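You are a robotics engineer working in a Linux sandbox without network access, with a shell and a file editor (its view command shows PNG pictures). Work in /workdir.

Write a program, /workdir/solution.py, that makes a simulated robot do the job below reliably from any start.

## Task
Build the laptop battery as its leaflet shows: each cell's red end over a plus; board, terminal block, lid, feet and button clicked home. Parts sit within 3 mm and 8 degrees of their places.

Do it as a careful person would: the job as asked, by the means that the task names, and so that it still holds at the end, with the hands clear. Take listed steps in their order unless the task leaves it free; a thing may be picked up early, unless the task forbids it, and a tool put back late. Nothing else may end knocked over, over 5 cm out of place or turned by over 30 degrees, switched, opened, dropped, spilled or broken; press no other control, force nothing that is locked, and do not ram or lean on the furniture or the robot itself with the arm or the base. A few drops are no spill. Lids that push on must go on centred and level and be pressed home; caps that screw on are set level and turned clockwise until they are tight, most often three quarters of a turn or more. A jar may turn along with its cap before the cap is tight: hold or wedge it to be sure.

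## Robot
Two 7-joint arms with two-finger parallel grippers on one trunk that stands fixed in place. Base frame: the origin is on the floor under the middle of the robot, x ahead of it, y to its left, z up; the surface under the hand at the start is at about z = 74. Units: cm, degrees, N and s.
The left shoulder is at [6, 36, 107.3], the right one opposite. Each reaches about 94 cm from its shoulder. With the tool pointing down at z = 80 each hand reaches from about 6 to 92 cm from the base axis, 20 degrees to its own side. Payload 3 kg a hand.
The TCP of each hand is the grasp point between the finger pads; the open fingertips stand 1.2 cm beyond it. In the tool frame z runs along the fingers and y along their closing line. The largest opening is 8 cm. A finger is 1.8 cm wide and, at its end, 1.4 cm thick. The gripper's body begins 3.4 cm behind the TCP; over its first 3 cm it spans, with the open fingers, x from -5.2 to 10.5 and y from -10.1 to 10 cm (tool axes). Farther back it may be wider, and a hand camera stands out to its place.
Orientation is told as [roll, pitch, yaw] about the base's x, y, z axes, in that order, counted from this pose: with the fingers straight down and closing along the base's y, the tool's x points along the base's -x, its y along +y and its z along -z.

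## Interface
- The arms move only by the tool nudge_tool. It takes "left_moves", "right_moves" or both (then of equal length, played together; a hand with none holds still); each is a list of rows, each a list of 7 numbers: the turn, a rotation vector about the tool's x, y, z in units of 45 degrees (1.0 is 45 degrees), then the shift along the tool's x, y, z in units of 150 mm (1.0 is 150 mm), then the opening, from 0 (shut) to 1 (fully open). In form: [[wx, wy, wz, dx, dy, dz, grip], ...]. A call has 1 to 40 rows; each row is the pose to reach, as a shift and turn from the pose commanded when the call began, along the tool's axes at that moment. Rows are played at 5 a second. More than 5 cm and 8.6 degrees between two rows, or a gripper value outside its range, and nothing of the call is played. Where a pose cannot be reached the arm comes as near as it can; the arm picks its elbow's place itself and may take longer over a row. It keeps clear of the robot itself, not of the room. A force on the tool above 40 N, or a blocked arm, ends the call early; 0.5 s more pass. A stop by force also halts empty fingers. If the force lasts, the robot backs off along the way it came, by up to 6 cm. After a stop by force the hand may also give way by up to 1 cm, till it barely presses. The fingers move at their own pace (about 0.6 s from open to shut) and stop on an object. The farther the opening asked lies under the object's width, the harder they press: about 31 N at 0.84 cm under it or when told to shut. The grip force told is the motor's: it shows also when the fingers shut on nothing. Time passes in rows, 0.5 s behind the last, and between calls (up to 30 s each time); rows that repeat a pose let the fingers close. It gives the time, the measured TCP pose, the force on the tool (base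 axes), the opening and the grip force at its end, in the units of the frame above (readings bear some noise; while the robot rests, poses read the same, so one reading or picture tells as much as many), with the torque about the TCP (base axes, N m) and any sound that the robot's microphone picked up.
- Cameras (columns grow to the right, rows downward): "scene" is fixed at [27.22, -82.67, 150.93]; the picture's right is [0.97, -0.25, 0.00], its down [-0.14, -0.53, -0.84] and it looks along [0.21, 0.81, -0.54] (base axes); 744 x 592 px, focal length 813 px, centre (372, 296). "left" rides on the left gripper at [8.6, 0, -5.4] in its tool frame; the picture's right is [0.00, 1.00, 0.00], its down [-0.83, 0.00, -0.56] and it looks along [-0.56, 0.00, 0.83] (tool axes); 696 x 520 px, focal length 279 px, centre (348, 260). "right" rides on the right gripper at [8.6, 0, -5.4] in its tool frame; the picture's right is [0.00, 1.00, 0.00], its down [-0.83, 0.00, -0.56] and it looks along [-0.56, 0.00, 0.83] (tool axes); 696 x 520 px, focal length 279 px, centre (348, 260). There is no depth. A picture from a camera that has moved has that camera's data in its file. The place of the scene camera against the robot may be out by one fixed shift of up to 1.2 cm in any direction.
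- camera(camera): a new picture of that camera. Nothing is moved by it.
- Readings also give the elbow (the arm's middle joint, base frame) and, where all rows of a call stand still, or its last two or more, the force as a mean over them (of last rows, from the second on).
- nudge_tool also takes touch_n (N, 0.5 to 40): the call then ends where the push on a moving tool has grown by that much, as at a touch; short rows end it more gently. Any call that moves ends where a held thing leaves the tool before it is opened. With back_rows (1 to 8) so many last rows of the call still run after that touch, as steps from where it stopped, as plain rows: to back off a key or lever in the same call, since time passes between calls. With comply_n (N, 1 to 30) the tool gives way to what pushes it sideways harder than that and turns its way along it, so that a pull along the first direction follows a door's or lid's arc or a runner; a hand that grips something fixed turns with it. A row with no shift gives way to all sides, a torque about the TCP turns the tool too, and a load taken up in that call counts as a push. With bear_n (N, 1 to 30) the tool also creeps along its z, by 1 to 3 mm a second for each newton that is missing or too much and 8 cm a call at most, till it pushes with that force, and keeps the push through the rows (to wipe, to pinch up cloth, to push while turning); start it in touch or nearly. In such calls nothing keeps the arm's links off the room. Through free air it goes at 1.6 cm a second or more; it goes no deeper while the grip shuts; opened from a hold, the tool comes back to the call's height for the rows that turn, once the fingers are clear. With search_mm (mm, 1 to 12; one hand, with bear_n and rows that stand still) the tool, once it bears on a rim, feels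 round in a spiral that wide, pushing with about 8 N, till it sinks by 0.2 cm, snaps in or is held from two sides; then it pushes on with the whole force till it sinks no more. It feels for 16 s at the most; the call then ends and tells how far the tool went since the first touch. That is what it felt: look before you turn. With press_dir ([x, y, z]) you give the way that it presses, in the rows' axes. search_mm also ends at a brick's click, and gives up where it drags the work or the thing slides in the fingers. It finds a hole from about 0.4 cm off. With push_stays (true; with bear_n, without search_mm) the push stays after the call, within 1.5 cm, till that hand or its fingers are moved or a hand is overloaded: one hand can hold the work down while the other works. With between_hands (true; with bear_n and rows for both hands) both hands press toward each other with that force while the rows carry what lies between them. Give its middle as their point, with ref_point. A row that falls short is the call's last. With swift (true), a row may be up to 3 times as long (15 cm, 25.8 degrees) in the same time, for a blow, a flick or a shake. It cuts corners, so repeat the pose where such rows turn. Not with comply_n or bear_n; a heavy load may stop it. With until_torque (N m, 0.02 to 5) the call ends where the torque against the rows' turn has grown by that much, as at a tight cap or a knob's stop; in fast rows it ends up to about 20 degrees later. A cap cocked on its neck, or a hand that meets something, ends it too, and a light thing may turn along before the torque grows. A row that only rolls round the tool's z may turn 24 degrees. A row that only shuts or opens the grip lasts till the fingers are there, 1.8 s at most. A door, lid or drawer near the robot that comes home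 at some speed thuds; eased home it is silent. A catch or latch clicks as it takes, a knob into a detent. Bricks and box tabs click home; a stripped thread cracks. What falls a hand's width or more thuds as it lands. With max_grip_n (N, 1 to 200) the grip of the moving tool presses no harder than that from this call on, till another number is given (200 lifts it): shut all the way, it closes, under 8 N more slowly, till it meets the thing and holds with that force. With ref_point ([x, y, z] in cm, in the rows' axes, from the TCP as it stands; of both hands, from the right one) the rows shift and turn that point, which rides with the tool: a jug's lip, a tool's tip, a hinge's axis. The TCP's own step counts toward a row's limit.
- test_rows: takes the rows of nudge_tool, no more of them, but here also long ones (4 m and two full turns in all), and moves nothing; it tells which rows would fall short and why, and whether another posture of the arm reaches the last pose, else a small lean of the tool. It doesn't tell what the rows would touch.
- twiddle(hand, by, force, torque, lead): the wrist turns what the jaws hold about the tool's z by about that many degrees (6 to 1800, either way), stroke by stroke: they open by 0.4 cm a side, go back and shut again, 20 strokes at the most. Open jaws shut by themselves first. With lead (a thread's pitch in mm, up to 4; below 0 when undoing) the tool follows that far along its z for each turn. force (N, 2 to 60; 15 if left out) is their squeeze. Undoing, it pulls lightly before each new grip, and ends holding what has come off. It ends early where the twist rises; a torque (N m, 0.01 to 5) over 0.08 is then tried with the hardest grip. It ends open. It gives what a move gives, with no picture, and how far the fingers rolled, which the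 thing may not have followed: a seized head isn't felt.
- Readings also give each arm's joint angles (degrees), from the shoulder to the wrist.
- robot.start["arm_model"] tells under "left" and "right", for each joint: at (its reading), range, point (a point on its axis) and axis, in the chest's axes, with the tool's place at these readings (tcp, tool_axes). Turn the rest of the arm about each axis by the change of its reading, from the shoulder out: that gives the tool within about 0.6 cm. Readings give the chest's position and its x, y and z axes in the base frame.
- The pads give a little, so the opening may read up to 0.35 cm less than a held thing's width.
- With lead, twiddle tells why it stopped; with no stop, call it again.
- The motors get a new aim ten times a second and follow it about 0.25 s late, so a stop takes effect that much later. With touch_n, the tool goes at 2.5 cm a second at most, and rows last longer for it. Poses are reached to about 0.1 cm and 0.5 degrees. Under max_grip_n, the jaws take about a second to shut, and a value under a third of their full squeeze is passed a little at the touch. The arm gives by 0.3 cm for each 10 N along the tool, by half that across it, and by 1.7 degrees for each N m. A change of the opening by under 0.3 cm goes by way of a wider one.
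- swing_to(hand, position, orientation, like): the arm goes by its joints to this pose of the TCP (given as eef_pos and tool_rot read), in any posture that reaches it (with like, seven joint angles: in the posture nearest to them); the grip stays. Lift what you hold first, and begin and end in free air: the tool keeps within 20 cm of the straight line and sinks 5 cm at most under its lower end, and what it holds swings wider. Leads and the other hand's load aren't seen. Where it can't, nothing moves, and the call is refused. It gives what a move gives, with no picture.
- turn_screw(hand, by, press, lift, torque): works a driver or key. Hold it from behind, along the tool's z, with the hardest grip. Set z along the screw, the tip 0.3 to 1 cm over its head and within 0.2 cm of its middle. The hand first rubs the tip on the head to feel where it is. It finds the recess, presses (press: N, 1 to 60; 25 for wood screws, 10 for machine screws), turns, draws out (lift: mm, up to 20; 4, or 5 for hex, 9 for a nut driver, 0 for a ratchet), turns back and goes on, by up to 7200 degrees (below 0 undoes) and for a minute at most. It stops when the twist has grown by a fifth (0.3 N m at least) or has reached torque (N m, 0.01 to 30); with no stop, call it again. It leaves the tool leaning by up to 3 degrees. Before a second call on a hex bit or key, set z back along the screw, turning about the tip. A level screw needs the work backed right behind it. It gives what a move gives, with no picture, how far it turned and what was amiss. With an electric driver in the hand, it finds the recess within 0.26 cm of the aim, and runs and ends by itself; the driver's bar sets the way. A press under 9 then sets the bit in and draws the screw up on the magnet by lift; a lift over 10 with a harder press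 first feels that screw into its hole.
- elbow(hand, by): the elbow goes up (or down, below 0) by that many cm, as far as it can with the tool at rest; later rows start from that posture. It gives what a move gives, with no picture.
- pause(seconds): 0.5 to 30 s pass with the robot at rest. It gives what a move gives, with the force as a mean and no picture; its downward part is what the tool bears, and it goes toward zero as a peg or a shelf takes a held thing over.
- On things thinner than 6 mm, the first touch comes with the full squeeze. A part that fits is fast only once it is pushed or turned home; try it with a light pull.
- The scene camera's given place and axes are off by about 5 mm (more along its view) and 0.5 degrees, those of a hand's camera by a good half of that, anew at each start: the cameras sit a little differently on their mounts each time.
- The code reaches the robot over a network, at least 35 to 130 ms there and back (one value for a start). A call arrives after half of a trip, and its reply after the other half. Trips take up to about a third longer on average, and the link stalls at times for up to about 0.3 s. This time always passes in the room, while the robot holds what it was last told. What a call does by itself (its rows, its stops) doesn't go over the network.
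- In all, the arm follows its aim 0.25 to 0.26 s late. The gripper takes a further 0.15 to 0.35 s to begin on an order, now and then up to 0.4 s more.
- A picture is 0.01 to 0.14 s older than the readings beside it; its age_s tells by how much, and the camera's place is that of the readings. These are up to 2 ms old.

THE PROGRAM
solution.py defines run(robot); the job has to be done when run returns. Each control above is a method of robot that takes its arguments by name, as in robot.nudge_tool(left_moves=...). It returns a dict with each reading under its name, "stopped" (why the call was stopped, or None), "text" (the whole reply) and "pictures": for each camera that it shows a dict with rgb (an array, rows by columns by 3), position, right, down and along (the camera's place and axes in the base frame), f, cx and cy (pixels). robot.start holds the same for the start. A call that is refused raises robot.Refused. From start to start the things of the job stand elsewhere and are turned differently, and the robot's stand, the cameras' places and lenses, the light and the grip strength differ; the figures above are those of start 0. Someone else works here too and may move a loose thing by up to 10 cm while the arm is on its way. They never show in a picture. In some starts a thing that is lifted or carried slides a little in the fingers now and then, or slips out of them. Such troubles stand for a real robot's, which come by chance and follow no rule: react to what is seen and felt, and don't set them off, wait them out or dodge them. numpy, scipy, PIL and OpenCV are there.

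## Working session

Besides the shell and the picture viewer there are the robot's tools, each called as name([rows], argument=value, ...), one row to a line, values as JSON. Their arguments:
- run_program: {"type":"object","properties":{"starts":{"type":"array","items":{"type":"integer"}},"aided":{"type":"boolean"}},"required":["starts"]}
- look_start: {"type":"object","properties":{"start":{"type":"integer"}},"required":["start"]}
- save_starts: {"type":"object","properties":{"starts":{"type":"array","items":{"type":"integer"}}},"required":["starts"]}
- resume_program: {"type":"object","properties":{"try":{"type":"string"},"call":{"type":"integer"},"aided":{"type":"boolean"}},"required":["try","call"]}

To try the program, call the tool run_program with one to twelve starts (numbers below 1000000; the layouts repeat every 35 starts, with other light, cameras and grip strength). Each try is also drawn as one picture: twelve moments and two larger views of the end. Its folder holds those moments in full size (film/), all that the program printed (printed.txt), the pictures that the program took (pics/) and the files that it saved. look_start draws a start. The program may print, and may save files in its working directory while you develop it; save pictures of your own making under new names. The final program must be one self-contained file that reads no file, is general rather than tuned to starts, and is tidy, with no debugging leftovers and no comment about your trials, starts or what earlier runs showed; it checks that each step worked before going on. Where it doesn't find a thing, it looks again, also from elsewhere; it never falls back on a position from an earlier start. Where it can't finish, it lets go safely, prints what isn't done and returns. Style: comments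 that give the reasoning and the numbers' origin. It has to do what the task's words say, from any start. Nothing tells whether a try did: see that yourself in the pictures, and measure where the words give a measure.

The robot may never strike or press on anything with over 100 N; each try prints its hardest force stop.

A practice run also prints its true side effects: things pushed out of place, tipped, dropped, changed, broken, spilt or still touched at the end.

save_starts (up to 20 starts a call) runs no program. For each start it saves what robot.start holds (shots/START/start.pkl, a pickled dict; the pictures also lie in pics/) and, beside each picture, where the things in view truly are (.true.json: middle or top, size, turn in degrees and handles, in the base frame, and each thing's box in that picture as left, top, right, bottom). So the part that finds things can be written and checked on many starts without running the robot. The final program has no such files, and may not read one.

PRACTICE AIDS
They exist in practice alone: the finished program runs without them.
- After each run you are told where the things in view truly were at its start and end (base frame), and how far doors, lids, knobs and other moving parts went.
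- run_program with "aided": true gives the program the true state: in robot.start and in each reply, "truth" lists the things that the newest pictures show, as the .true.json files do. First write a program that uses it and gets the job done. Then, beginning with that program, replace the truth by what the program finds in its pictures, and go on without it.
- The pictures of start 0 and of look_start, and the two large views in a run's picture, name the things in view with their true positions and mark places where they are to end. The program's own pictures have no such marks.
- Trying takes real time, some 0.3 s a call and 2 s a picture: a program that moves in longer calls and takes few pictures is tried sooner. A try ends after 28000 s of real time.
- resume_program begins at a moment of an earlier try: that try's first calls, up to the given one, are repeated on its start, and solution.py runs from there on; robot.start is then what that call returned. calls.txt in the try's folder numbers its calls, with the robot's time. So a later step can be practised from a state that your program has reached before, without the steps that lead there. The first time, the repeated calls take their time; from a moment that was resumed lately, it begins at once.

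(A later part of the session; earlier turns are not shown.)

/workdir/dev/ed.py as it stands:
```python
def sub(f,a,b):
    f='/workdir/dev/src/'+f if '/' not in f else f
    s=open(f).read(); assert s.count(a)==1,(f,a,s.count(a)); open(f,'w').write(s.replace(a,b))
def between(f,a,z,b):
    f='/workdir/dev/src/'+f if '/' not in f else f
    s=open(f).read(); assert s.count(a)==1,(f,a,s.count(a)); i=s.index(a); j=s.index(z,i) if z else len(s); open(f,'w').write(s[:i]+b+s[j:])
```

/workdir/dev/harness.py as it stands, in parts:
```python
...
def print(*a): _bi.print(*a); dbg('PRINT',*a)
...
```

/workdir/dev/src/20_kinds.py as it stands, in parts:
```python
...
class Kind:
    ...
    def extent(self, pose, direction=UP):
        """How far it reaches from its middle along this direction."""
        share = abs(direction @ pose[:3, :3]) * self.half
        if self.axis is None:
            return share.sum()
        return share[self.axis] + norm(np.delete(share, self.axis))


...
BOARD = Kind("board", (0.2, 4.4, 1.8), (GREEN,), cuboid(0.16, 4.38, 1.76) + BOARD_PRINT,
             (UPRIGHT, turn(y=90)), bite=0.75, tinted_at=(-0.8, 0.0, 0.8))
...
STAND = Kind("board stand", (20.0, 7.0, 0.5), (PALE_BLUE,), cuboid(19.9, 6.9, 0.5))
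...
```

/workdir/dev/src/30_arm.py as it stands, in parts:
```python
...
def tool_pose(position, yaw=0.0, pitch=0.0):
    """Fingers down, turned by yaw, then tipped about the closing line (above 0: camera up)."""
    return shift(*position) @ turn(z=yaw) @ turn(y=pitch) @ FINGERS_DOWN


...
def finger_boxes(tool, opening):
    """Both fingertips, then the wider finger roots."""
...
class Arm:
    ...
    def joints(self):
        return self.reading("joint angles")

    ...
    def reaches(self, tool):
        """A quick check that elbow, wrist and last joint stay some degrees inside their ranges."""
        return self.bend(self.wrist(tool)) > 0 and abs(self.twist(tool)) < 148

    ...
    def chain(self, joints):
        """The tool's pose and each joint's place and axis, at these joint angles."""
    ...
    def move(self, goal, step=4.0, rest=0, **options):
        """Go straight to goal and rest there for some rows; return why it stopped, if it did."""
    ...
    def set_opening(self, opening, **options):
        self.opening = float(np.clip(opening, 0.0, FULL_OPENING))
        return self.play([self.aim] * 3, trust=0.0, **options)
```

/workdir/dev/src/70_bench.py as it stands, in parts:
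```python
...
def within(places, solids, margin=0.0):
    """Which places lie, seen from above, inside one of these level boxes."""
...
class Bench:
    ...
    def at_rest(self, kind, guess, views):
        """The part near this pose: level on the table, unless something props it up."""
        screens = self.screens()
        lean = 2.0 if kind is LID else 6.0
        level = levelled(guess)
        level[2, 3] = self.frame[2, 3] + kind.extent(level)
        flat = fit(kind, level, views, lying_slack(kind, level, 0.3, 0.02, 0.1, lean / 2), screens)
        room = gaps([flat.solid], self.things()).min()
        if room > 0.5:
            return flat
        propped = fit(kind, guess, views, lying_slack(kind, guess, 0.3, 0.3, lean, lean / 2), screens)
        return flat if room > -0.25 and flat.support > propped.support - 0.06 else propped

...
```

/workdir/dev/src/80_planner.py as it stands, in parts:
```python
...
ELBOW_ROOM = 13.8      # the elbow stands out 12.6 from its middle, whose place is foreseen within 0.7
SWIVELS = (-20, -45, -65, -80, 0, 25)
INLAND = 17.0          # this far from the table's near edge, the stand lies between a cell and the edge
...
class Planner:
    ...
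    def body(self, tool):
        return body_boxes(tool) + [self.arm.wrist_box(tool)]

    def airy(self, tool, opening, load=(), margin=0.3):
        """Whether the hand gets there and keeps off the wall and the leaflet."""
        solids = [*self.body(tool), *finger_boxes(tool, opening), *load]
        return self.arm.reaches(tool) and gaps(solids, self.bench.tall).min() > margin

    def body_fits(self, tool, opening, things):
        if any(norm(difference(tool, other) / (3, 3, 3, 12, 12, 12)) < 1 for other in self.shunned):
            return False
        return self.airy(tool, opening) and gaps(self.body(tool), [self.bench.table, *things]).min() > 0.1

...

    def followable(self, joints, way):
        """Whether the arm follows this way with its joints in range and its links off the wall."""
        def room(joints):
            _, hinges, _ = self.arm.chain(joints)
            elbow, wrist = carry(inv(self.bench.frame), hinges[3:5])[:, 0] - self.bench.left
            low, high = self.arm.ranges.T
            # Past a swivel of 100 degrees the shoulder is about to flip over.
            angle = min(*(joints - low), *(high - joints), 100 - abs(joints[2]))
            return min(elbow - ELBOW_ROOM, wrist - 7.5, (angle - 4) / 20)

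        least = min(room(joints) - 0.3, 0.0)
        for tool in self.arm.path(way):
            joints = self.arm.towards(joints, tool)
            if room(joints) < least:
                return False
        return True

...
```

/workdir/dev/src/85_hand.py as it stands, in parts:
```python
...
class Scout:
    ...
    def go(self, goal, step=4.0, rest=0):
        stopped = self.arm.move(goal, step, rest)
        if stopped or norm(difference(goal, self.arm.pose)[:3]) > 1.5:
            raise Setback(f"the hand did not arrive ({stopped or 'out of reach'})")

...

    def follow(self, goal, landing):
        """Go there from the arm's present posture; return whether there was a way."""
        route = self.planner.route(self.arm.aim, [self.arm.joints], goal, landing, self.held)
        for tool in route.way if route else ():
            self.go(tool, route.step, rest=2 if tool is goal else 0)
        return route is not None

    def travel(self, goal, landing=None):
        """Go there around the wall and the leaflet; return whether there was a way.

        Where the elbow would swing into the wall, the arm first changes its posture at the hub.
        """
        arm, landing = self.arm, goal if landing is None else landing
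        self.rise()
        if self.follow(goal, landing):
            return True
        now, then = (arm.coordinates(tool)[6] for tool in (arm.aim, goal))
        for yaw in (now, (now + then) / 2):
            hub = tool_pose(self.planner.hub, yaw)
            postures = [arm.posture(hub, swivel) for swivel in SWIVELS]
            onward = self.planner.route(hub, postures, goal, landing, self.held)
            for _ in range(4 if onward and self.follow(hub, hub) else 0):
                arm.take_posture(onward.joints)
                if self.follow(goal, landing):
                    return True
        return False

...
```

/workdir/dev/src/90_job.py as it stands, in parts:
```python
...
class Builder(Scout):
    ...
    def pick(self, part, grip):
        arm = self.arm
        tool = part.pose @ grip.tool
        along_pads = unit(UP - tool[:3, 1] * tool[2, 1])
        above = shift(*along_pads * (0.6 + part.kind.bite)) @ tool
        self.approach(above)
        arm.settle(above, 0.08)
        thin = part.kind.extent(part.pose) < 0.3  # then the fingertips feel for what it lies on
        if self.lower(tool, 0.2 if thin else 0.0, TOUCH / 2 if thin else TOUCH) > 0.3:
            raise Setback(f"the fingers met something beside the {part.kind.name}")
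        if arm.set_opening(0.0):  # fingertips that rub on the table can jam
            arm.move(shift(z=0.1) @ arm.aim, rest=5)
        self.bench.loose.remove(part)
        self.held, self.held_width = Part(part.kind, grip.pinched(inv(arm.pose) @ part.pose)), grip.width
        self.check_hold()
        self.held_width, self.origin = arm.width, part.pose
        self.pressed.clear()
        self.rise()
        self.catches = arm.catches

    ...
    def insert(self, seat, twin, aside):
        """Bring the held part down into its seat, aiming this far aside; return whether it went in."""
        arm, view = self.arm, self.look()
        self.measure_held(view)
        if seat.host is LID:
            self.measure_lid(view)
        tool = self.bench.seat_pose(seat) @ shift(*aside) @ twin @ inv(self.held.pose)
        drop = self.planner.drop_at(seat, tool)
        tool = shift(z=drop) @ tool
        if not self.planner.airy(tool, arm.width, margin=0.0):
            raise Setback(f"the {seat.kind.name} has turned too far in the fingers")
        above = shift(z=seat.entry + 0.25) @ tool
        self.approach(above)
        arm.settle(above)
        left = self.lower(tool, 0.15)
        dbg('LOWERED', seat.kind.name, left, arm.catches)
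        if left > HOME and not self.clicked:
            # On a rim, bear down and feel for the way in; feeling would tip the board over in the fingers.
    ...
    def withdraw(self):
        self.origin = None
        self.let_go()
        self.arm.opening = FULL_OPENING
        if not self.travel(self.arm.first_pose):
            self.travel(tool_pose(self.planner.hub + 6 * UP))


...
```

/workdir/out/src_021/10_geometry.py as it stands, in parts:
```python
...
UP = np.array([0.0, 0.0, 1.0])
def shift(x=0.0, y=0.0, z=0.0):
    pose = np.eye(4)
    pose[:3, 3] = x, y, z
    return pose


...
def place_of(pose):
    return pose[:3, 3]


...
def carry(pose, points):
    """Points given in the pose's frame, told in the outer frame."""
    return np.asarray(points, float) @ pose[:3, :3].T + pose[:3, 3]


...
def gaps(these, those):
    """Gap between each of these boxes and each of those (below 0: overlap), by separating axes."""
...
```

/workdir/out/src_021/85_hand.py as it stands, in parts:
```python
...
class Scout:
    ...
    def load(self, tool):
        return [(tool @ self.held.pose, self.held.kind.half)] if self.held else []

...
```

```bash
cd /workdir && cp -r dev/src dev/src_025 && cat > /tmp/e1.py <<'EOF'
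exec(open('dev/ed.py').read())
between('85_hand.py','    def follow(self, goal, landing):','    def travel(','''    def follow(self, goal, landing):
        """Go there from the arm's present posture; return whether there was a way.

        With the upper arm upright, the joints can take another course than foreseen,
        so the rest of the way is checked again at each stop.
        """
        arm, planner = self.arm, self.planner
        route = planner.route(arm.aim, [arm.joints], goal, landing, self.held)
        for index, tool in enumerate(route.way if route else ()):
            if index and not planner.followable(arm.joints, [arm.aim, *route.way[index:], landing]):
                return False
            self.go(tool, route.step, rest=2 if tool is goal else 0)
        return route is not None and planner.wall_room(arm.joints) > -0.5

''')
between('80_planner.py','    def followable(self, joints, way):','        least = min(room(joints)','''    def wall_room(self, joints):
        """How much farther from the wall the elbow and the wrist are than they have to be."""
        _, hinges, _ = self.arm.chain(joints)
        elbow, wrist = carry(inv(self.bench.frame), hinges[3:5])[:, 0] - self.bench.left
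        return min(elbow - ELBOW_ROOM, wrist - WRIST_ROOM)

    def followable(self, joints, way):
        """Whether the arm follows this way with its joints in range and its links off the wall."""
        def room(joints):
            low, high = self.arm.ranges.T
            # Past a swivel of 100 degrees the shoulder is about to flip over.
            angle = min(*(joints - low), *(high - joints), 100 - abs(joints[2]))
            return min(self.wall_room(joints), (angle - 4) / 20)

''')
sub('80_planner.py','SWIVELS = (','WRIST_ROOM = 7.5       # the wrist stands out 6 from its middle\nSWIVELS = (')
between('80_planner.py','    def airy(self','    def body_fits(','''    def clearance(self, tool, opening, load=()):
        """How far the hand and its load are from the wall and the leaflet."""
        return gaps([*self.body(tool), *finger_boxes(tool, opening), *load], self.bench.tall).min()

    def airy(self, tool, opening, load=(), margin=0.3):
        return self.arm.reaches(tool) and self.clearance(tool, opening, load) > margin

''')
sub('90_job.py','if not self.planner.airy(tool, arm.width, margin=0.0):','if self.planner.clearance(tool, arm.width) < 0:')
sub('90_job.py','''        if arm.set_opening(0.0):  # fingertips that rub on the table can jam
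            arm.move(shift(z=0.1) @ arm.aim, rest=5)
''','''        # Fingertips that rub on the table can jam as they close.
        if arm.reply["stopped"] and not thin:
            arm.move(shift(z=0.08) @ arm.aim)
        if arm.set_opening(0.0):
            arm.move(shift(z=0.1) @ arm.aim, rest=5)
''')
sub('90_job.py','''        if not self.travel(self.arm.first_pose):
            self.travel(tool_pose(self.planner.hub + 6 * UP))
''','''        self.travel(tool_pose(self.planner.hub + 8 * UP))
''')
sub('70_bench.py','''        """The part near this pose: level on the table, unless something props it up."""''','''        """The part near this pose: level on the table or in its slot, unless something props it up."""''')
sub('70_bench.py','''        level[2, 3] = self.frame[2, 3] + kind.extent(level)
''','''        slotted = kind is BOARD and level[2, 2] > 0.5 and within(place_of(level)[None], self.slot_walls)[0]
        level[2, 3] = self.frame[2, 3] + kind.extent(level) + STAND.size[2] * slotted
''')
sub('70_bench.py','return flat if room > -0.25 and flat.support','return flat if (slotted or room > -0.25) and flat.support')
EOF
python /tmp/e1.py && ./mk && cat dev/check.py | head -70; python - <<'EOF'
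import json,glob
for f in sorted(glob.glob('/workdir/shots/*/pics/*scene*.true.json'))[:40]:
    d=json.load(open(f))
    ts=d if isinstance(d,list) else d.get('things',d)
    b=[t for t in ts if 'board' in t['name'] and 'stand' not in t['name']]
    print(f.split('/')[3],[(t['name'],t.get('centre'),t.get('tilt')) for t in b][:2],end=' | ')
EOF
```

```text
"""check.py RUN: per try, the worst true misses of the hidden parts at the last look before the lid (aided), own measures, and clicks"""
exec(open('dev/load.py').read())
import re
for run in sorted(glob.glob('runs/%s_*'%sys.argv[1]),key=start_of):
    if not os.path.exists(run+'/cal.npz'): continue
    tray=np.load(run+'/cal.npz')['tray']; log=open(run+'/log.txt').read(); last={}
    for m in map(json.loads,open(run+'/views.jsonl')):
        for t in m['truth'] or []:
            k=KINDS.get(t['name'].split()[-1]); c=carry(inv(tray),t['centre'])
            for s in SEATS[:12]:
                if s.kind is k and norm(c-s.place)<1.2: last[s]=(norm(c-s.place),max(0 if k is CELL else min(t['tilt'],180-t['tilt']),abs(wrap(t['yaw']+90)) if k is CELL else abs(abs(t['yaw'])-90)))
    heard=' '.join(re.findall(r"'heard': '([^']*)'",log))
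    own=[np.array(m.split(),float) for m in re.findall(r'THERE (?:cell|contact plate|board) True \d \S+ \[(.*?)\]',log)][-11:]
    print(run[5:],'seen %d'%len(last),'worst',np.max(list(last.values()) or [[0,0]],0),'own %.2f'%max([norm(o[:2]) for o in own] or [9]),'snap',heard.count('snap'),'pop',heard.count('pop'),'thud',heard.count('thud'),'searches',log.count('SEARCHED'),'boardtries',log.count('LOWERED board'),'setbacks',log.count('Looking again'),re.findall(r'REAL.*',log))
0 [('protection board', [51.2, 15.5, 75.4], 0)] | 1 [('protection board', [46.2, 10.5, 75.4], 0)] | 10 [('protection board', [58.8, 13.1, 75.4], 0)] | 1000 [('protection board', [46.4, 7.9, 75.4], 0)] | 11 [('protection board', [63.0, 15.6, 75.4], 0)] | 12 [('protection board', [51.8, 16.1, 75.4], 0)] | 13 [('protection board', [36.2, 10.5, 75.4], 0)] | 14 [('protection board', [51.5, 16.2, 75.4], 0)] | 15 [('protection board', [52.7, 15.3, 75.4], 0)] | 16 [('protection board', [47.6, 20.8, 75.4], 0)] | 17 [('protection board', [39.0, 28.7, 75.4], 0)] | 18 [('protection board', [41.2, 15.5, 75.4], 0)] | 19 [('protection board', [34.8, 14.2, 75.4], 0)] | 2 [('protection board', [47.1, 14.0, 75.4], 0)] | 20 [('protection board', [46.4, 7.9, 75.4], 0)] | 21 [('protection board', [61.2, 10.5, 75.4], 0)] | 22 [('protection board', [50.4, 9.5, 75.4], 0)] | 23 [('protection board', [58.9, 9.7, 75.4], 0)] | 24 [('protection board', [59.0, 11.2, 75.4], 0)] | 25 [('protection board', [51.2, 9.2, 75.4], 0)] | 26 [('protection board', [46.2, 10.5, 75.4], 0)] | 27 [('protection board', [58.1, 8.9, 75.4], 0)] | 28 [('protection board', [46.2, 10.5, 75.4], 0)] | 29 [('protection board', [51.7, 13.7, 75.4], 0)] | 3 [('protection board', [56.2, 10.5, 75.4], 0)] | 30 [('protection board', [36.2, 10.5, 75.4], 0)] | 31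 [('protection board', [58.6, 20.0, 75.4], 0)] | 32 [('protection board', [56.2, 10.5, 75.4], 0)] | 33 [('protection board', [49.5, 15.7, 75.4], 0)] | 34 [('protection board', [50.9, 14.5, 75.4], 0)] | 35 [('protection board', [51.2, 15.5, 75.4], 0)] | 36 [('protection board', [46.2, 10.5, 75.4], 0)] | 4 [('protection board', [38.0, 8.3, 75.4], 0)] | 5 [('protection board', [43.5, 12.4, 75.4], 0)] | 6 [('protection board', [53.6, 13.6, 75.4], 0)] | 7 [('protection board', [52.6, 10.0, 75.4], 0)] | 70 [('protection board', [51.2, 15.5, 75.4], 0)] | 8 [('protection board', [36.2, 10.5, 75.4], 0)] | 9 [('protection board', [51.2, 15.5, 75.4], 0)] | 
```

run_program(starts=[140,141,142,143,144,145,146,147,148,149,150,151])

```text
start 140: the program ran to its end; ended at 719 s after 438 calls; force stops 0; side effects: none; picture: runs/026_start140/film.png
truly, at the start (base frame, cm): battery cell middle [47.8, 43.6, 74.9], turned 77.0 degrees; battery cell middle [79.1, 46.6, 74.9], turned -14.0 degrees; battery cell middle [67.1, 38.0, 74.9], turned -34.0 degrees; battery cell middle [43.3, 34.8, 74.9], turned 123.0 degrees; battery cell middle [84.0, 53.7, 74.9], turned -155.0 degrees; battery cell middle [69.2, 47.3, 75.3], turned -73.0 degrees; contact plate middle [55.9, 37.1, 74.9], turned -46.0 degrees; contact plate middle [75.4, 37.4, 74.9], turned -103.0 degrees; contact plate middle [43.4, 24.0, 74.9], turned 152.0 degrees; contact plate middle [54.3, 8.5, 74.9], turned -115.0 degrees; protection board middle [51.2, 15.5, 75.4], turned -90.0 degrees; terminal block middle [46.6, 5.0, 75.2], turned -151.0 degrees; battery lid middle [76.7, 17.4, 74.9], turned -89.0 degrees; battery foot middle [70.4, 21.7, 74.5], turned -115.0 degrees; battery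 foot middle [53.2, -5.2, 74.5], turned 62.0 degrees; release button middle [58.1, 1.8, 74.6], turned -174.0 degrees
truly, at the end (base frame, cm): terminal block middle [63.7, 8.1, 76.3], turned -90.0 degrees; battery lid middle [63.7, 20.5, 76.9], turned -90.0 degrees; battery foot middle [63.7, 12.1, 77.8], turned -100.0 degrees; battery foot middle [63.8, 31.3, 77.8], turned 47.0 degrees; release button middle [63.8, 26.7, 77.9], turned -90.0 degrees; battery shell middle [63.7, 20.5, 75.4], turned -90.0 degrees; slotted stand middle [51.2, 23.5, 74.6], turned -90.0 degrees; cell rest middle [63.2, 45.0, 74.3], turned -90.0 degrees; battery leaflet middle [95.3, 21.3, 87.3], turned -86.0 degrees
The battery is built.

start 141: the program ran to its end; ended at 926 s after 521 calls; force stops 0; side effects: none; picture: runs/026_start141/film.png
truly, at the start (base frame, cm): battery cell middle [84.1, 36.1, 74.9], turned 92.0 degrees; battery cell middle [42.7, 49.2, 74.9], turned -167.0 degrees; battery cell middle [65.1, 28.6, 74.9], turned 106.0 degrees; battery cell middle [72.2, 44.6, 74.9], turned -83.0 degrees; battery cell middle [62.3, 49.7, 74.9], turned 93.0 degrees; battery cell middle [55.3, 49.5, 74.9], turned -15.0 degrees; contact plate middle [54.0, -7.2, 74.9], turned -16.0 degrees; contact plate middle [41.4, 2.4, 74.9], turned -96.0 degrees; contact plate middle [42.4, 33.3, 74.9], turned -143.0 degrees; contact plate middle [61.6, 36.9, 75.5], turned 104.0 degrees; protection board middle [46.2, 10.5, 75.4], turned -90.0 degrees; terminal block middle [70.3, -4.7, 75.2], turned 93.0 degrees; battery lid middle [73.2, 20.5, 74.9], turned 96.0 degrees; battery foot middle [47.2, 32.2, 74.5], turned 133.0 degrees; battery foot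 middle [62.7, -10.6, 74.5], turned 139.0 degrees; release button middle [52.2, 21.2, 74.6], turned 43.0 degrees
truly, at the end (base frame, cm): terminal block middle [58.7, 3.1, 76.3], turned 90.0 degrees; battery lid middle [58.7, 15.5, 76.9], turned -90.0 degrees; battery foot middle [58.7, 7.1, 77.8], turned 118.0 degrees; battery foot middle [58.8, 26.3, 77.8], turned 139.0 degrees; release button middle [58.7, 21.7, 77.9], turned 90.0 degrees; battery shell middle [58.7, 15.5, 75.4], turned -90.0 degrees; slotted stand middle [46.2, 18.5, 74.6], turned -90.0 degrees; cell rest middle [58.2, 40.0, 74.3], turned -90.0 degrees; battery leaflet middle [89.5, 8.4, 87.3], turned -91.0 degrees
Looking again, as the hand did not arrive (stopped in row 18 (left hand): the held thing left the tool; the commanded pose is now the measured one).
Looking again, as the hand did not arrive (stopped in row 18 (left hand): the held thing left the tool; the commanded pose is now the measured one).
The battery is built.

start 142: the program ran to its end; ended at 742 s after 443 calls; force stops 0; side effects: none; picture: runs/026_start142/film.png
truly, at the start (base frame, cm): battery cell middle [63.1, 43.9, 75.3], turned 175.0 degrees; battery cell middle [39.9, 5.3, 74.9], turned -105.0 degrees; battery cell middle [78.9, 46.1, 74.9], turned -68.0 degrees; battery cell middle [65.5, 20.4, 74.9], turned -90.0 degrees; battery cell middle [72.5, 38.1, 74.9], turned 84.0 degrees; battery cell middle [54.5, 48.1, 74.9], turned 154.0 degrees; contact plate middle [38.8, 34.3, 74.9], turned -62.0 degrees; contact plate middle [39.6, -3.2, 74.9], turned 84.0 degrees; contact plate middle [46.9, 4.3, 74.9], turned -131.0 degrees; contact plate middle [47.4, -2.5, 74.9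], turned -66.0 degrees; protection board middle [47.1, 14.0, 75.4], turned -87.0 degrees; terminal block middle [55.8, -14.9, 75.2], turned -82.0 degrees; battery lid middle [70.0, 14.5, 74.9], turned -89.0 degrees; battery foot middle [38.8, 18.5, 74.5], turned 152.0 degrees; battery foot middle [66.0, -10.7, 74.5], turned 82.0 degrees; release button middle [73.7, -5.8, 74.6], turned -60.0 degrees
truly, at the end (base frame, cm): battery cell middle [57.1, 24.8, 76.0], turned -90.0 degrees; battery cell middle [60.5, 24.9, 76.0], turned -90.0 degrees; battery cell middle [84.9, 45.5, 74.9], turned -18.0 degrees; battery cell middle [57.1, 17.6, 76.0], turned -90.0 degrees; battery cell middle [60.5, 17.7, 76.0], turned -90.0 degrees; battery cell middle [60.4, 10.5, 76.0], turned -90.0 degrees; contact plate middle [58.7, 28.5, 76.0], turned 90.0 degrees; contact plate middle [58.7, 21.3, 76.0], turned -90.0 degrees; contact plate middle [58.7, 14.1, 76.0], turned -89.0 degrees; protection board middle [47.1, 14.0, 75.4], turned -87.0 degrees; terminal block middle [55.8, -14.9, 75.2], turned -82.0 degrees; battery lid middle [70.0, 14.5, 74.9], turned -89.0 degrees; battery foot middle [38.8, 18.5, 74.5], turned 152.0 degrees; battery foot middle [66.0, -10.7, 74.5], turned 82.0 degrees; release button middle [73.7, -5.8, 74.6], turned -60.0 degrees; battery shell middle [58.8, 15.5, 75.4], turned -90.0 degrees
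Looking again, as the cell is no longer where it was.
Looking again, as there is no way to grip a cell.
Looking again, as there is no way to grip a cell.
Looking again, as there is no way to grip a cell.
Looking again, as there is no way to grip a cell.
Looking again, as there is no way to grip a cell.
Looking again, as there is no way to grip a cell.
Looking again, as there is no way to grip a cell.
Looking again, as there is no way to grip a cell.
Looking again, as there is no way to grip a cell.
Not built in: cell, board, terminal block, lid, foot, foot, button.

start 143: the program ran to its end; ended at 1008 s after 602 calls; force stops 0; side effects: none; picture: runs/026_start143/film.png
truly, at the start (base frame, cm): battery cell middle [59.7, 33.8, 75.1], turned -74.0 degrees; battery cell middle [47.7, 20.5, 74.9], turned 125.0 degrees; battery cell middle [64.4, 49.4, 74.9], turned 157.0 degrees; battery cell middle [81.3, 30.0, 74.9], turned 170.0 degrees; battery cell middle [84.8, 49.9, 74.9], turned -108.0 degrees; battery cell middle [75.1, 41.1, 75.4], turned -54.0 degrees; contact plate middle [59.3, 5.2, 74.9], turned 120.0 degrees; contact plate middle [49.8, 30.9, 74.9], turned -179.0 degrees; contact plate middle [55.0, 48.4, 74.9], turned 32.0 degrees; contact plate middle [82.1, -10.5, 74.9], turned 79.0 degrees; protection board middle [56.2, 10.5, 75.4], turned -90.0 degrees; terminal block middle [61.7, -0.8, 75.2], turned -14.0 degrees; battery lid middle [81.6, 12.4, 74.9], turned -98.0 degrees; battery foot middle [48.1, 10.9, 74.5], turned -14.0 degrees; battery foot middle [48.1, 0.4, 74.5], turned -135.0 degrees; release button middle [60.3, -7.1, 74.6], turned -56.0 degrees
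truly, at the end (base frame, cm): terminal block middle [68.7, 3.1, 76.3], turned -90.0 degrees; battery lid middle [68.8, 15.5, 76.9], turned -90.0 degrees; battery foot middle [68.8, 7.1, 77.8], turned -15.0 degrees; battery foot middle [68.7, 26.3, 77.8], turned -135.0 degrees; release button middle [68.7, 21.7, 77.9], turned -90.0 degrees; battery shell middle [68.8, 15.5, 75.4], turned -90.0 degrees; slotted stand middle [56.3, 18.6, 74.6], turned -90.0 degrees; cell rest middle [68.2, 40.0, 74.3], turned -90.0 degrees; battery leaflet middle [100.9, 12.0, 87.3], turned -92.0 degrees
Looking again, as the contact plate is not in the fingers.
Looking again, as the hand did not rise (stopped in row 2 (left hand): the held thing left the tool; the commanded pose is now the measured one).
Looking again, as the cell is no longer where it was.
The battery is built.

start 144: the program ran to its end; ended at 818 s after 477 calls; force stops 0; side effects: none; picture: runs/026_start144/film.png
truly, at the start (base frame, cm): battery cell middle [38.6, 50.0, 74.9], turned 85.0 degrees; battery cell middle [28.9, 22.5, 74.9], turned -103.0 degrees; battery cell middle [28.6, 39.0, 74.9], turned 93.0 degrees; battery cell middle [69.5, 42.8, 74.9], turned 131.0 degrees; battery cell middle [51.6, 33.1, 74.9], turned 11.0 degrees; battery cell middle [61.8, 23.1, 74.9], turned 36.0 degrees; contact plate middle [40.8, -3.8, 74.9], turned -166.0 degrees; contact plate middle [31.7, 7.6, 74.9], turned -5.0 degrees; contact plate middle [38.8, 32.1, 74.9], turned -140.0 degrees; contact plate middle [28.7, 0.1, 74.9], turned 179.0 degrees; protection board middle [38.0, 8.3, 75.4], turned -91.0 degrees; terminal block middle [60.5, 30.4, 75.2], turned -111.0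 degrees; battery lid middle [60.1, 2.7, 74.9], turned 95.0 degrees; battery foot middle [55.2, 24.0, 74.5], turned -106.0 degrees; battery foot middle [47.8, -13.9, 74.5], turned 173.0 degrees; release button middle [53.5, -4.3, 74.6], turned -102.0 degrees
truly, at the end (base frame, cm): terminal block middle [48.8, 3.0, 76.3], turned -90.0 degrees; battery lid middle [48.8, 15.4, 76.9], turned -90.0 degrees; battery foot middle [48.7, 7.0, 77.8], turned -121.0 degrees; battery foot middle [48.8, 26.2, 77.8], turned 157.0 degrees; battery shell middle [48.8, 15.4, 75.4], turned -90.0 degrees; slotted stand middle [38.1, 16.3, 74.6], turned -91.0 degrees; battery leaflet middle [78.8, 13.9, 87.3], turned -87.0 degrees; cell rest middle [48.2, 40.0, 74.3], turned -90.0 degrees; parts stand middle [46.2, -76.0, 74.7], turned -90.0 degrees
The battery is built.

start 145: the program ran to its end; ended at 826 s after 471 calls; force stops 1, the hardest at 40 N; side effects: none; picture: runs/026_start145/film.png
truly, at the start (base frame, cm): battery cell middle [38.6, 35.8, 74.9], turned 171.0 degrees; battery cell middle [58.4, 46.1, 75.2], turned 102.0 degrees; battery cell middle [74.5, 44.9, 74.9], turned 111.0 degrees; battery cell middle [49.8, 50.0, 74.9], turned -34.0 degrees; battery cell middle [64.6, 50.0, 74.9], turned 86.0 degrees; battery cell middle [40.8, 45.4, 74.9], turned -170.0 degrees; contact plate middle [60.5, 38.7, 75.3], turned 155.0 degrees; contact plate middle [44.8, 29.7, 75.4], turned -105.0 degrees; contact plate middle [72.6, -10.7, 74.9], turned 49.0 degrees; contact plate middle [64.3, 34.0, 74.9], turned 97.0 degrees; protection board middle [43.5, 12.4, 75.4], turned -90.0 degrees; terminal block middle [45.5, -4.8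, 75.2], turned -92.0 degrees; battery lid middle [73.5, 16.8, 74.9], turned -90.0 degrees; battery foot middle [55.2, -3.8, 74.5], turned 40.0 degrees; battery foot middle [72.5, -0.1, 74.5], turned 90.0 degrees; release button middle [51.5, 0.2, 74.6], turned 131.0 degrees
truly, at the end (base frame, cm): terminal block middle [58.7, 3.1, 76.3], turned -90.0 degrees; battery lid middle [58.7, 15.5, 76.9], turned -90.0 degrees; battery foot middle [58.7, 7.1, 77.8], turned 75.0 degrees; battery shell middle [58.7, 15.5, 75.4], turned -90.0 degrees; slotted stand middle [43.5, 20.4, 74.6], turned -91.0 degrees; battery leaflet middle [90.2, 20.2, 87.3], turned -86.0 degrees
Looking at the room again: the leaflet is not in view.
The battery is built.

start 146: the program ran to its end; ended at 926 s after 528 calls; force stops 0; side effects: none; picture: runs/026_start146/film.png
truly, at the start (base frame, cm): battery cell middle [45.0, 29.5, 74.9], turned 112.0 degrees; battery cell middle [48.5, 43.8, 74.9], turned -133.0 degrees; battery cell middle [63.5, 50.4, 74.9], turned -179.0 degrees; battery cell middle [86.0, 39.0, 74.9], turned -98.0 degrees; battery cell middle [73.3, 49.9, 74.9], turned -16.0 degrees; battery cell middle [79.4, 33.7, 74.9], turned -107.0 degrees; contact plate middle [53.3, 5.1, 74.9], turned 88.0 degrees; contact plate middle [58.5, 34.2, 74.9], turned 100.0 degrees; contact plate middle [65.9, -7.1, 74.9], turned -66.0 degrees; contact plate middle [47.7, -6.6, 74.9], turned -42.0 degrees; protection board middle [53.6, 13.6, 75.4], turned -92.0 degrees; terminal block middle [55.0, -2.8, 75.2], turned -110.0 degrees; battery lid middle [74.1, 14.1, 74.9], turned -90.0 degrees; battery foot middle [47.5, -0.7, 74.5],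 turned 73.0 degrees; battery foot middle [75.9, -6.1, 74.5], turned 22.0 degrees; release button middle [71.5, -8.3, 74.6], turned -25.0 degrees
truly, at the end (base frame, cm): terminal block middle [63.7, 3.1, 76.3], turned -90.0 degrees; battery lid middle [63.7, 15.5, 76.9], turned -90.0 degrees; battery foot middle [63.8, 26.3, 77.8], turned 73.0 degrees; battery foot middle [63.7, 7.1, 77.8], turned 37.0 degrees; release button middle [63.8, 21.7, 77.9], turned -90.0 degrees; battery shell middle [63.7, 15.5, 75.4], turned -90.0 degrees; slotted stand middle [53.9, 21.7, 74.6], turned -92.0 degrees; cell rest middle [63.4, 40.5, 74.3], turned -89.0 degrees; battery leaflet middle [90.4, 12.0, 87.3], turned -88.0 degrees
Looking again, as the hand did not rise (stopped in row 4 (left hand): the held thing left the tool; the commanded pose is now the measured one).
The battery is built.

start 147: the program ran to its end; ended at 813 s after 474 calls; force stops 0; side effects: none; picture: runs/026_start147/film.png
truly, at the start (base frame, cm): battery cell middle [44.0, 32.0, 74.9], turned -96.0 degrees; battery cell middle [44.3, 40.4, 74.9], turned 55.0 degrees; battery cell middle [44.0, 22.0, 74.9], turned -1.0 degrees; battery cell middle [84.0, 39.9, 74.9], turned 51.0 degrees; battery cell middle [56.6, 48.7, 74.9], turned -3.0 degrees; battery cell middle [51.2, 32.5, 74.9], turned -17.0 degrees; contact plate middle [48.1, 2.0, 74.9], turned -48.0 degrees; contact plate middle [74.6, 29.2, 74.9], turned 84.0 degrees; contact plate middle [46.5, 48.3, 74.9], turned -34.0 degrees; contact plate middle [60.1, 42.5, 75.5], turned 136.0 degrees; protection board middle [52.6, 10.0, 75.4], turned -93.0 degrees; terminal block middle [62.2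, -11.0, 75.2], turned 114.0 degrees; battery lid middle [75.8, 9.9, 74.9], turned -83.0 degrees; battery foot middle [43.5, 5.4, 74.5], turned -81.0 degrees; battery foot middle [66.4, -1.5, 74.5], turned 114.0 degrees; release button middle [55.0, -7.2, 74.6], turned -93.0 degrees
truly, at the end (base frame, cm): terminal block middle [63.7, 3.1, 76.3], turned 90.0 degrees; battery lid middle [63.7, 15.5, 76.9], turned -90.0 degrees; battery foot middle [63.7, 7.1, 77.8], turned -96.0 degrees; battery foot middle [63.8, 26.3, 77.8], turned 114.0 degrees; release button middle [63.8, 21.7, 77.9], turned -90.0 degrees; battery shell middle [63.7, 15.5, 75.4], turned -90.0 degrees; slotted stand middle [53.0, 18.0, 74.6], turned -93.0 degrees; cell rest middle [64.1, 41.2, 74.3], turned -93.0 degrees; battery leaflet middle [93.1, 10.0, 87.3], turned -87.0 degrees
Looking again, as there is no free way.
The battery is built.

start 148: the program ran to its end; ended at 932 s after 565 calls; force stops 0; side effects: none; picture: runs/026_start148/film.png
truly, at the start (base frame, cm): battery cell middle [68.5, 44.4, 74.9], turned 32.0 degrees; battery cell middle [34.0, 39.6, 75.1], turned 33.0 degrees; battery cell middle [57.8, 31.0, 74.9], turned -25.0 degrees; battery cell middle [65.6, 22.5, 74.9], turned -106.0 degrees; battery cell middle [52.2, 50.2, 74.9], turned 110.0 degrees; battery cell middle [35.5, 48.3, 74.9], turned 138.0 degrees; contact plate middle [35.0, 6.1, 74.2], turned -123.0 degrees; contact plate middle [29.9, 23.6, 74.9], turned 31.0 degrees; contact plate middle [38.6, 33.2, 74.9], turned -95.0 degrees; contact plate middle [29.0, 15.1, 74.9], turned -175.0 degrees; protection board middle [36.2, 10.5, 75.4], turned -90.0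 degrees; terminal block middle [28.4, 31.1, 75.2], turned -159.0 degrees; battery lid middle [61.9, 3.5, 74.9], turned 99.0 degrees; battery foot middle [42.8, 5.3, 74.5], turned 90.0 degrees; battery foot middle [42.7, 18.3, 74.5], turned -35.0 degrees; release button middle [38.4, 1.8, 74.6], turned 15.0 degrees
truly, at the end (base frame, cm): terminal block middle [48.7, 3.1, 76.3], turned -90.0 degrees; battery lid middle [48.7, 15.5, 76.9], turned -90.0 degrees; battery foot middle [48.7, 26.3, 77.8], turned 67.0 degrees; battery foot middle [48.7, 7.1, 77.8], turned -49.0 degrees; release button middle [48.7, 21.7, 77.9], turned 90.0 degrees; battery shell middle [48.7, 15.5, 75.4], turned -90.0 degrees; slotted stand middle [36.2, 18.6, 74.6], turned -90.0 degrees; cell rest middle [48.2, 40.0, 74.3], turned -90.0 degrees; battery leaflet middle [79.7, 10.7, 87.3], turned -92.0 degrees; parts stand middle [46.2, -76.0, 74.7], turned -90.0 degrees
Looking again, as the terminal block is not in the fingers.
Looking again, as the hand did not rise (stopped in row 2 (left hand): the held thing left the tool; the commanded pose is now the measured one).
Looking again, as the lid is no longer where it was.
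Looking again, as the hand did not arrive (stopped in row 1 (left hand): the held thing left the tool; the commanded pose is now the measured one).
The battery is built.

start 149: the program ran to its end; ended at 770 s after 436 calls; force stops 0; side effects: none; picture: runs/026_start149/film.png
truly, at the start (base frame, cm): battery cell middle [42.4, 25.9, 74.9], turned 66.0 degrees; battery cell middle [73.3, 34.6, 74.9], turned 161.0 degrees; battery cell middle [48.6, 42.5, 74.9], turned 154.0 degrees; battery cell middle [49.1, 54.0, 74.9], turned -13.0 degrees; battery cell middle [85.8, 45.0, 74.9], turned 148.0 degrees; battery cell middle [65.5, 44.8, 75.3], turned -160.0 degrees; contact plate middle [56.0, 8.6, 74.9], turned -31.0 degrees; contact plate middle [48.2, 35.4, 74.9], turned 148.0 degrees; contact plate middle [69.7, 47.9, 75.3], turned 89.0 degrees; contact plate middle [60.0, -4.6, 74.9], turned -125.0 degrees; protection board middle [51.2, 15.5, 75.4], turned -90.0 degrees; terminal block middle [55.1, 0.8, 75.2], turned -137.0 degrees; battery lid middle [77.9, 14.6, 74.9], turned -86.0 degrees; battery foot middle [71.1, 28.2, 74.5], turned -54.0 degrees; battery foot middle [65.3, -5.9, 74.5], turned 23.0 degrees; release button middle [46.0, 8.3, 74.6], turned -44.0 degrees
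truly, at the end (base frame, cm): terminal block middle [63.7, 8.1, 76.3], turned -90.0 degrees; battery lid middle [63.7, 20.5, 76.9], turned -90.0 degrees; battery foot middle [63.7, 12.1, 77.8], turned -69.0 degrees; release button middle [63.7, 26.7, 77.9], turned -90.0 degrees; battery shell middle [63.7, 20.5, 75.4], turned -90.0 degrees; slotted stand middle [51.2, 23.5, 74.6], turned -90.0 degrees; cell rest middle [67.2, 44.6, 74.3], turned -90.0 degrees; battery leaflet middle [94.6, 18.2, 87.3], turned -93.0 degrees
The battery is built.

start 150: the program ran to its end; ended at 815 s after 483 calls; force stops 0; side effects: none; picture: runs/026_start150/film.png
truly, at the start (base frame, cm): battery cell middle [58.5, 35.9, 74.9], turned -44.0 degrees; battery cell middle [51.0, 43.7, 74.9], turned -137.0 degrees; battery cell middle [74.7, 31.7, 74.9], turned 86.0 degrees; battery cell middle [72.5, 55.6, 74.9], turned 6.0 degrees; battery cell middle [76.7, 39.2, 74.9], turned 2.0 degrees; battery cell middle [91.6, 49.3, 74.9], turned -177.0 degrees; contact plate middle [50.2, 25.5, 74.9], turned -134.0 degrees; contact plate middle [54.1, 53.0, 74.9], turned 146.0 degrees; contact plate middle [48.6, 31.8, 74.9], turned -174.0 degrees; contact plate middle [58.4, 4.6, 74.9], turned -56.0 degrees; protection board middle [58.8, 13.1, 75.4], turned -86.0 degrees; terminal block middle [74.4, 9.1, 75.2], turned 164.0 degrees; battery lid middle [79.9, 19.5, 74.9], turned -90.0 degrees; battery foot middle [49.2, 7.9, 74.5], turned 135.0 degrees; battery foot middle [62.0, -4.7, 74.5], turned -166.0 degrees; release button middle [49.7, 14.9, 74.6], turned -113.0 degrees
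truly, at the end (base frame, cm): terminal block middle [68.8, 8.0, 76.3], turned 90.0 degrees; battery lid middle [68.7, 20.4, 76.9], turned -90.0 degrees; battery foot middle [68.8, 31.2, 77.8], turned 135.0 degrees; battery foot middle [68.7, 12.0, 77.8], turned 180.0 degrees; release button middle [68.8, 26.6, 77.9], turned -90.0 degrees; battery shell middle [68.7, 20.4, 75.4], turned -90.0 degrees; slotted stand middle [58.2, 21.1, 74.6], turned -86.0 degrees; cell rest middle [68.2, 45.0, 74.3], turned -90.0 degrees; battery leaflet middle [96.9, 21.7, 87.3], turned -85.0 degrees
The battery is built.

start 151: the program ran to its end; ended at 645 s after 422 calls; force stops 0; side effects: none; picture: runs/026_start151/film.png
truly, at the start (base frame, cm): battery cell middle [56.3, 51.7, 74.9], turned 155.0 degrees; battery cell middle [55.9, 38.6, 74.9], turned 141.0 degrees; battery cell middle [77.7, 54.8, 74.9], turned 83.0 degrees; battery cell middle [82.2, 37.0, 74.9], turned -170.0 degrees; battery cell middle [88.8, 55.4, 74.9], turned -42.0 degrees; battery cell middle [66.2, 55.2, 74.9], turned -64.0 degrees; contact plate middle [67.9, 37.9, 74.9], turned -75.0 degrees; contact plate middle [55.7, 5.3, 74.9], turned -7.0 degrees; contact plate middle [63.5, 1.8, 74.9], turned 14.0 degrees; contact plate middle [71.8, -1.8, 74.9], turned -69.0 degrees; protection board middle [63.0, 15.6, 75.4], turned -88.0 degrees; terminal block middle [54.2, -1.3, 75.2], turned -4.0 degrees; battery lid middle [84.7, 18.9, 74.9], turned -85.0 degrees; battery foot middle [78.3, -1.5, 74.5], turned -96.0 degrees; battery foot middle [76.8, -5.6, 74.5], turned -169.0 degrees; release button middle [66.6, -2.8, 74.6], turned -95.0 degrees
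truly, at the end (base frame, cm): battery cell middle [75.3, 15.6, 76.0], turned -89.0 degrees; battery cell middle [75.3, 22.8, 76.0], turned -90.0 degrees; battery cell middle [72.0, 30.0, 76.0], turned -91.0 degrees; battery cell middle [75.4, 29.9, 76.0], turned -90.0 degrees; battery cell middle [88.8, 55.4, 74.9], turned -42.0 degrees; battery cell middle [71.9, 22.8, 76.0], turned -91.0 degrees; contact plate middle [73.6, 33.6, 76.0], turned -90.0 degrees; contact plate middle [73.6, 19.2, 76.0], turned 90.0 degrees; contact plate middle [73.6, 26.4, 76.0], turned 90.0 degrees; contact plate middle [73.6, 12.0, 76.0], turned -90.0 degrees; protection board middle [63.0, 15.6, 75.4], turned -88.0 degrees; terminal block middle [54.2, -1.3, 75.2], turned -4.0 degrees; battery lid middle [84.7, 18.9, 74.9], turned -85.0 degrees; battery foot middle [78.3, -1.5, 74.5], turned -96.0 degrees; battery foot middle [76.8, -5.6, 74.5], turned -169.0 degrees; release button middle [66.6, -2.8, 74.6], turned -95.0 degrees
Looking again, as there is no way to grip a cell.
Looking again, as there is no way to grip a cell.
Looking again, as there is no way to grip a cell.
Looking again, as there is no way to grip a cell.
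Looking again, as there is no way to grip a cell.
Looking again, as there is no way to grip a cell.
Looking again, as there is no way to grip a cell.
Looking again, as there is no way to grip a cell.
Looking again, as there is no way to grip a cell.
Looking again, as there is no way to grip a cell.
Not built in: cell, board, terminal block, lid, foot, foot, button.
```

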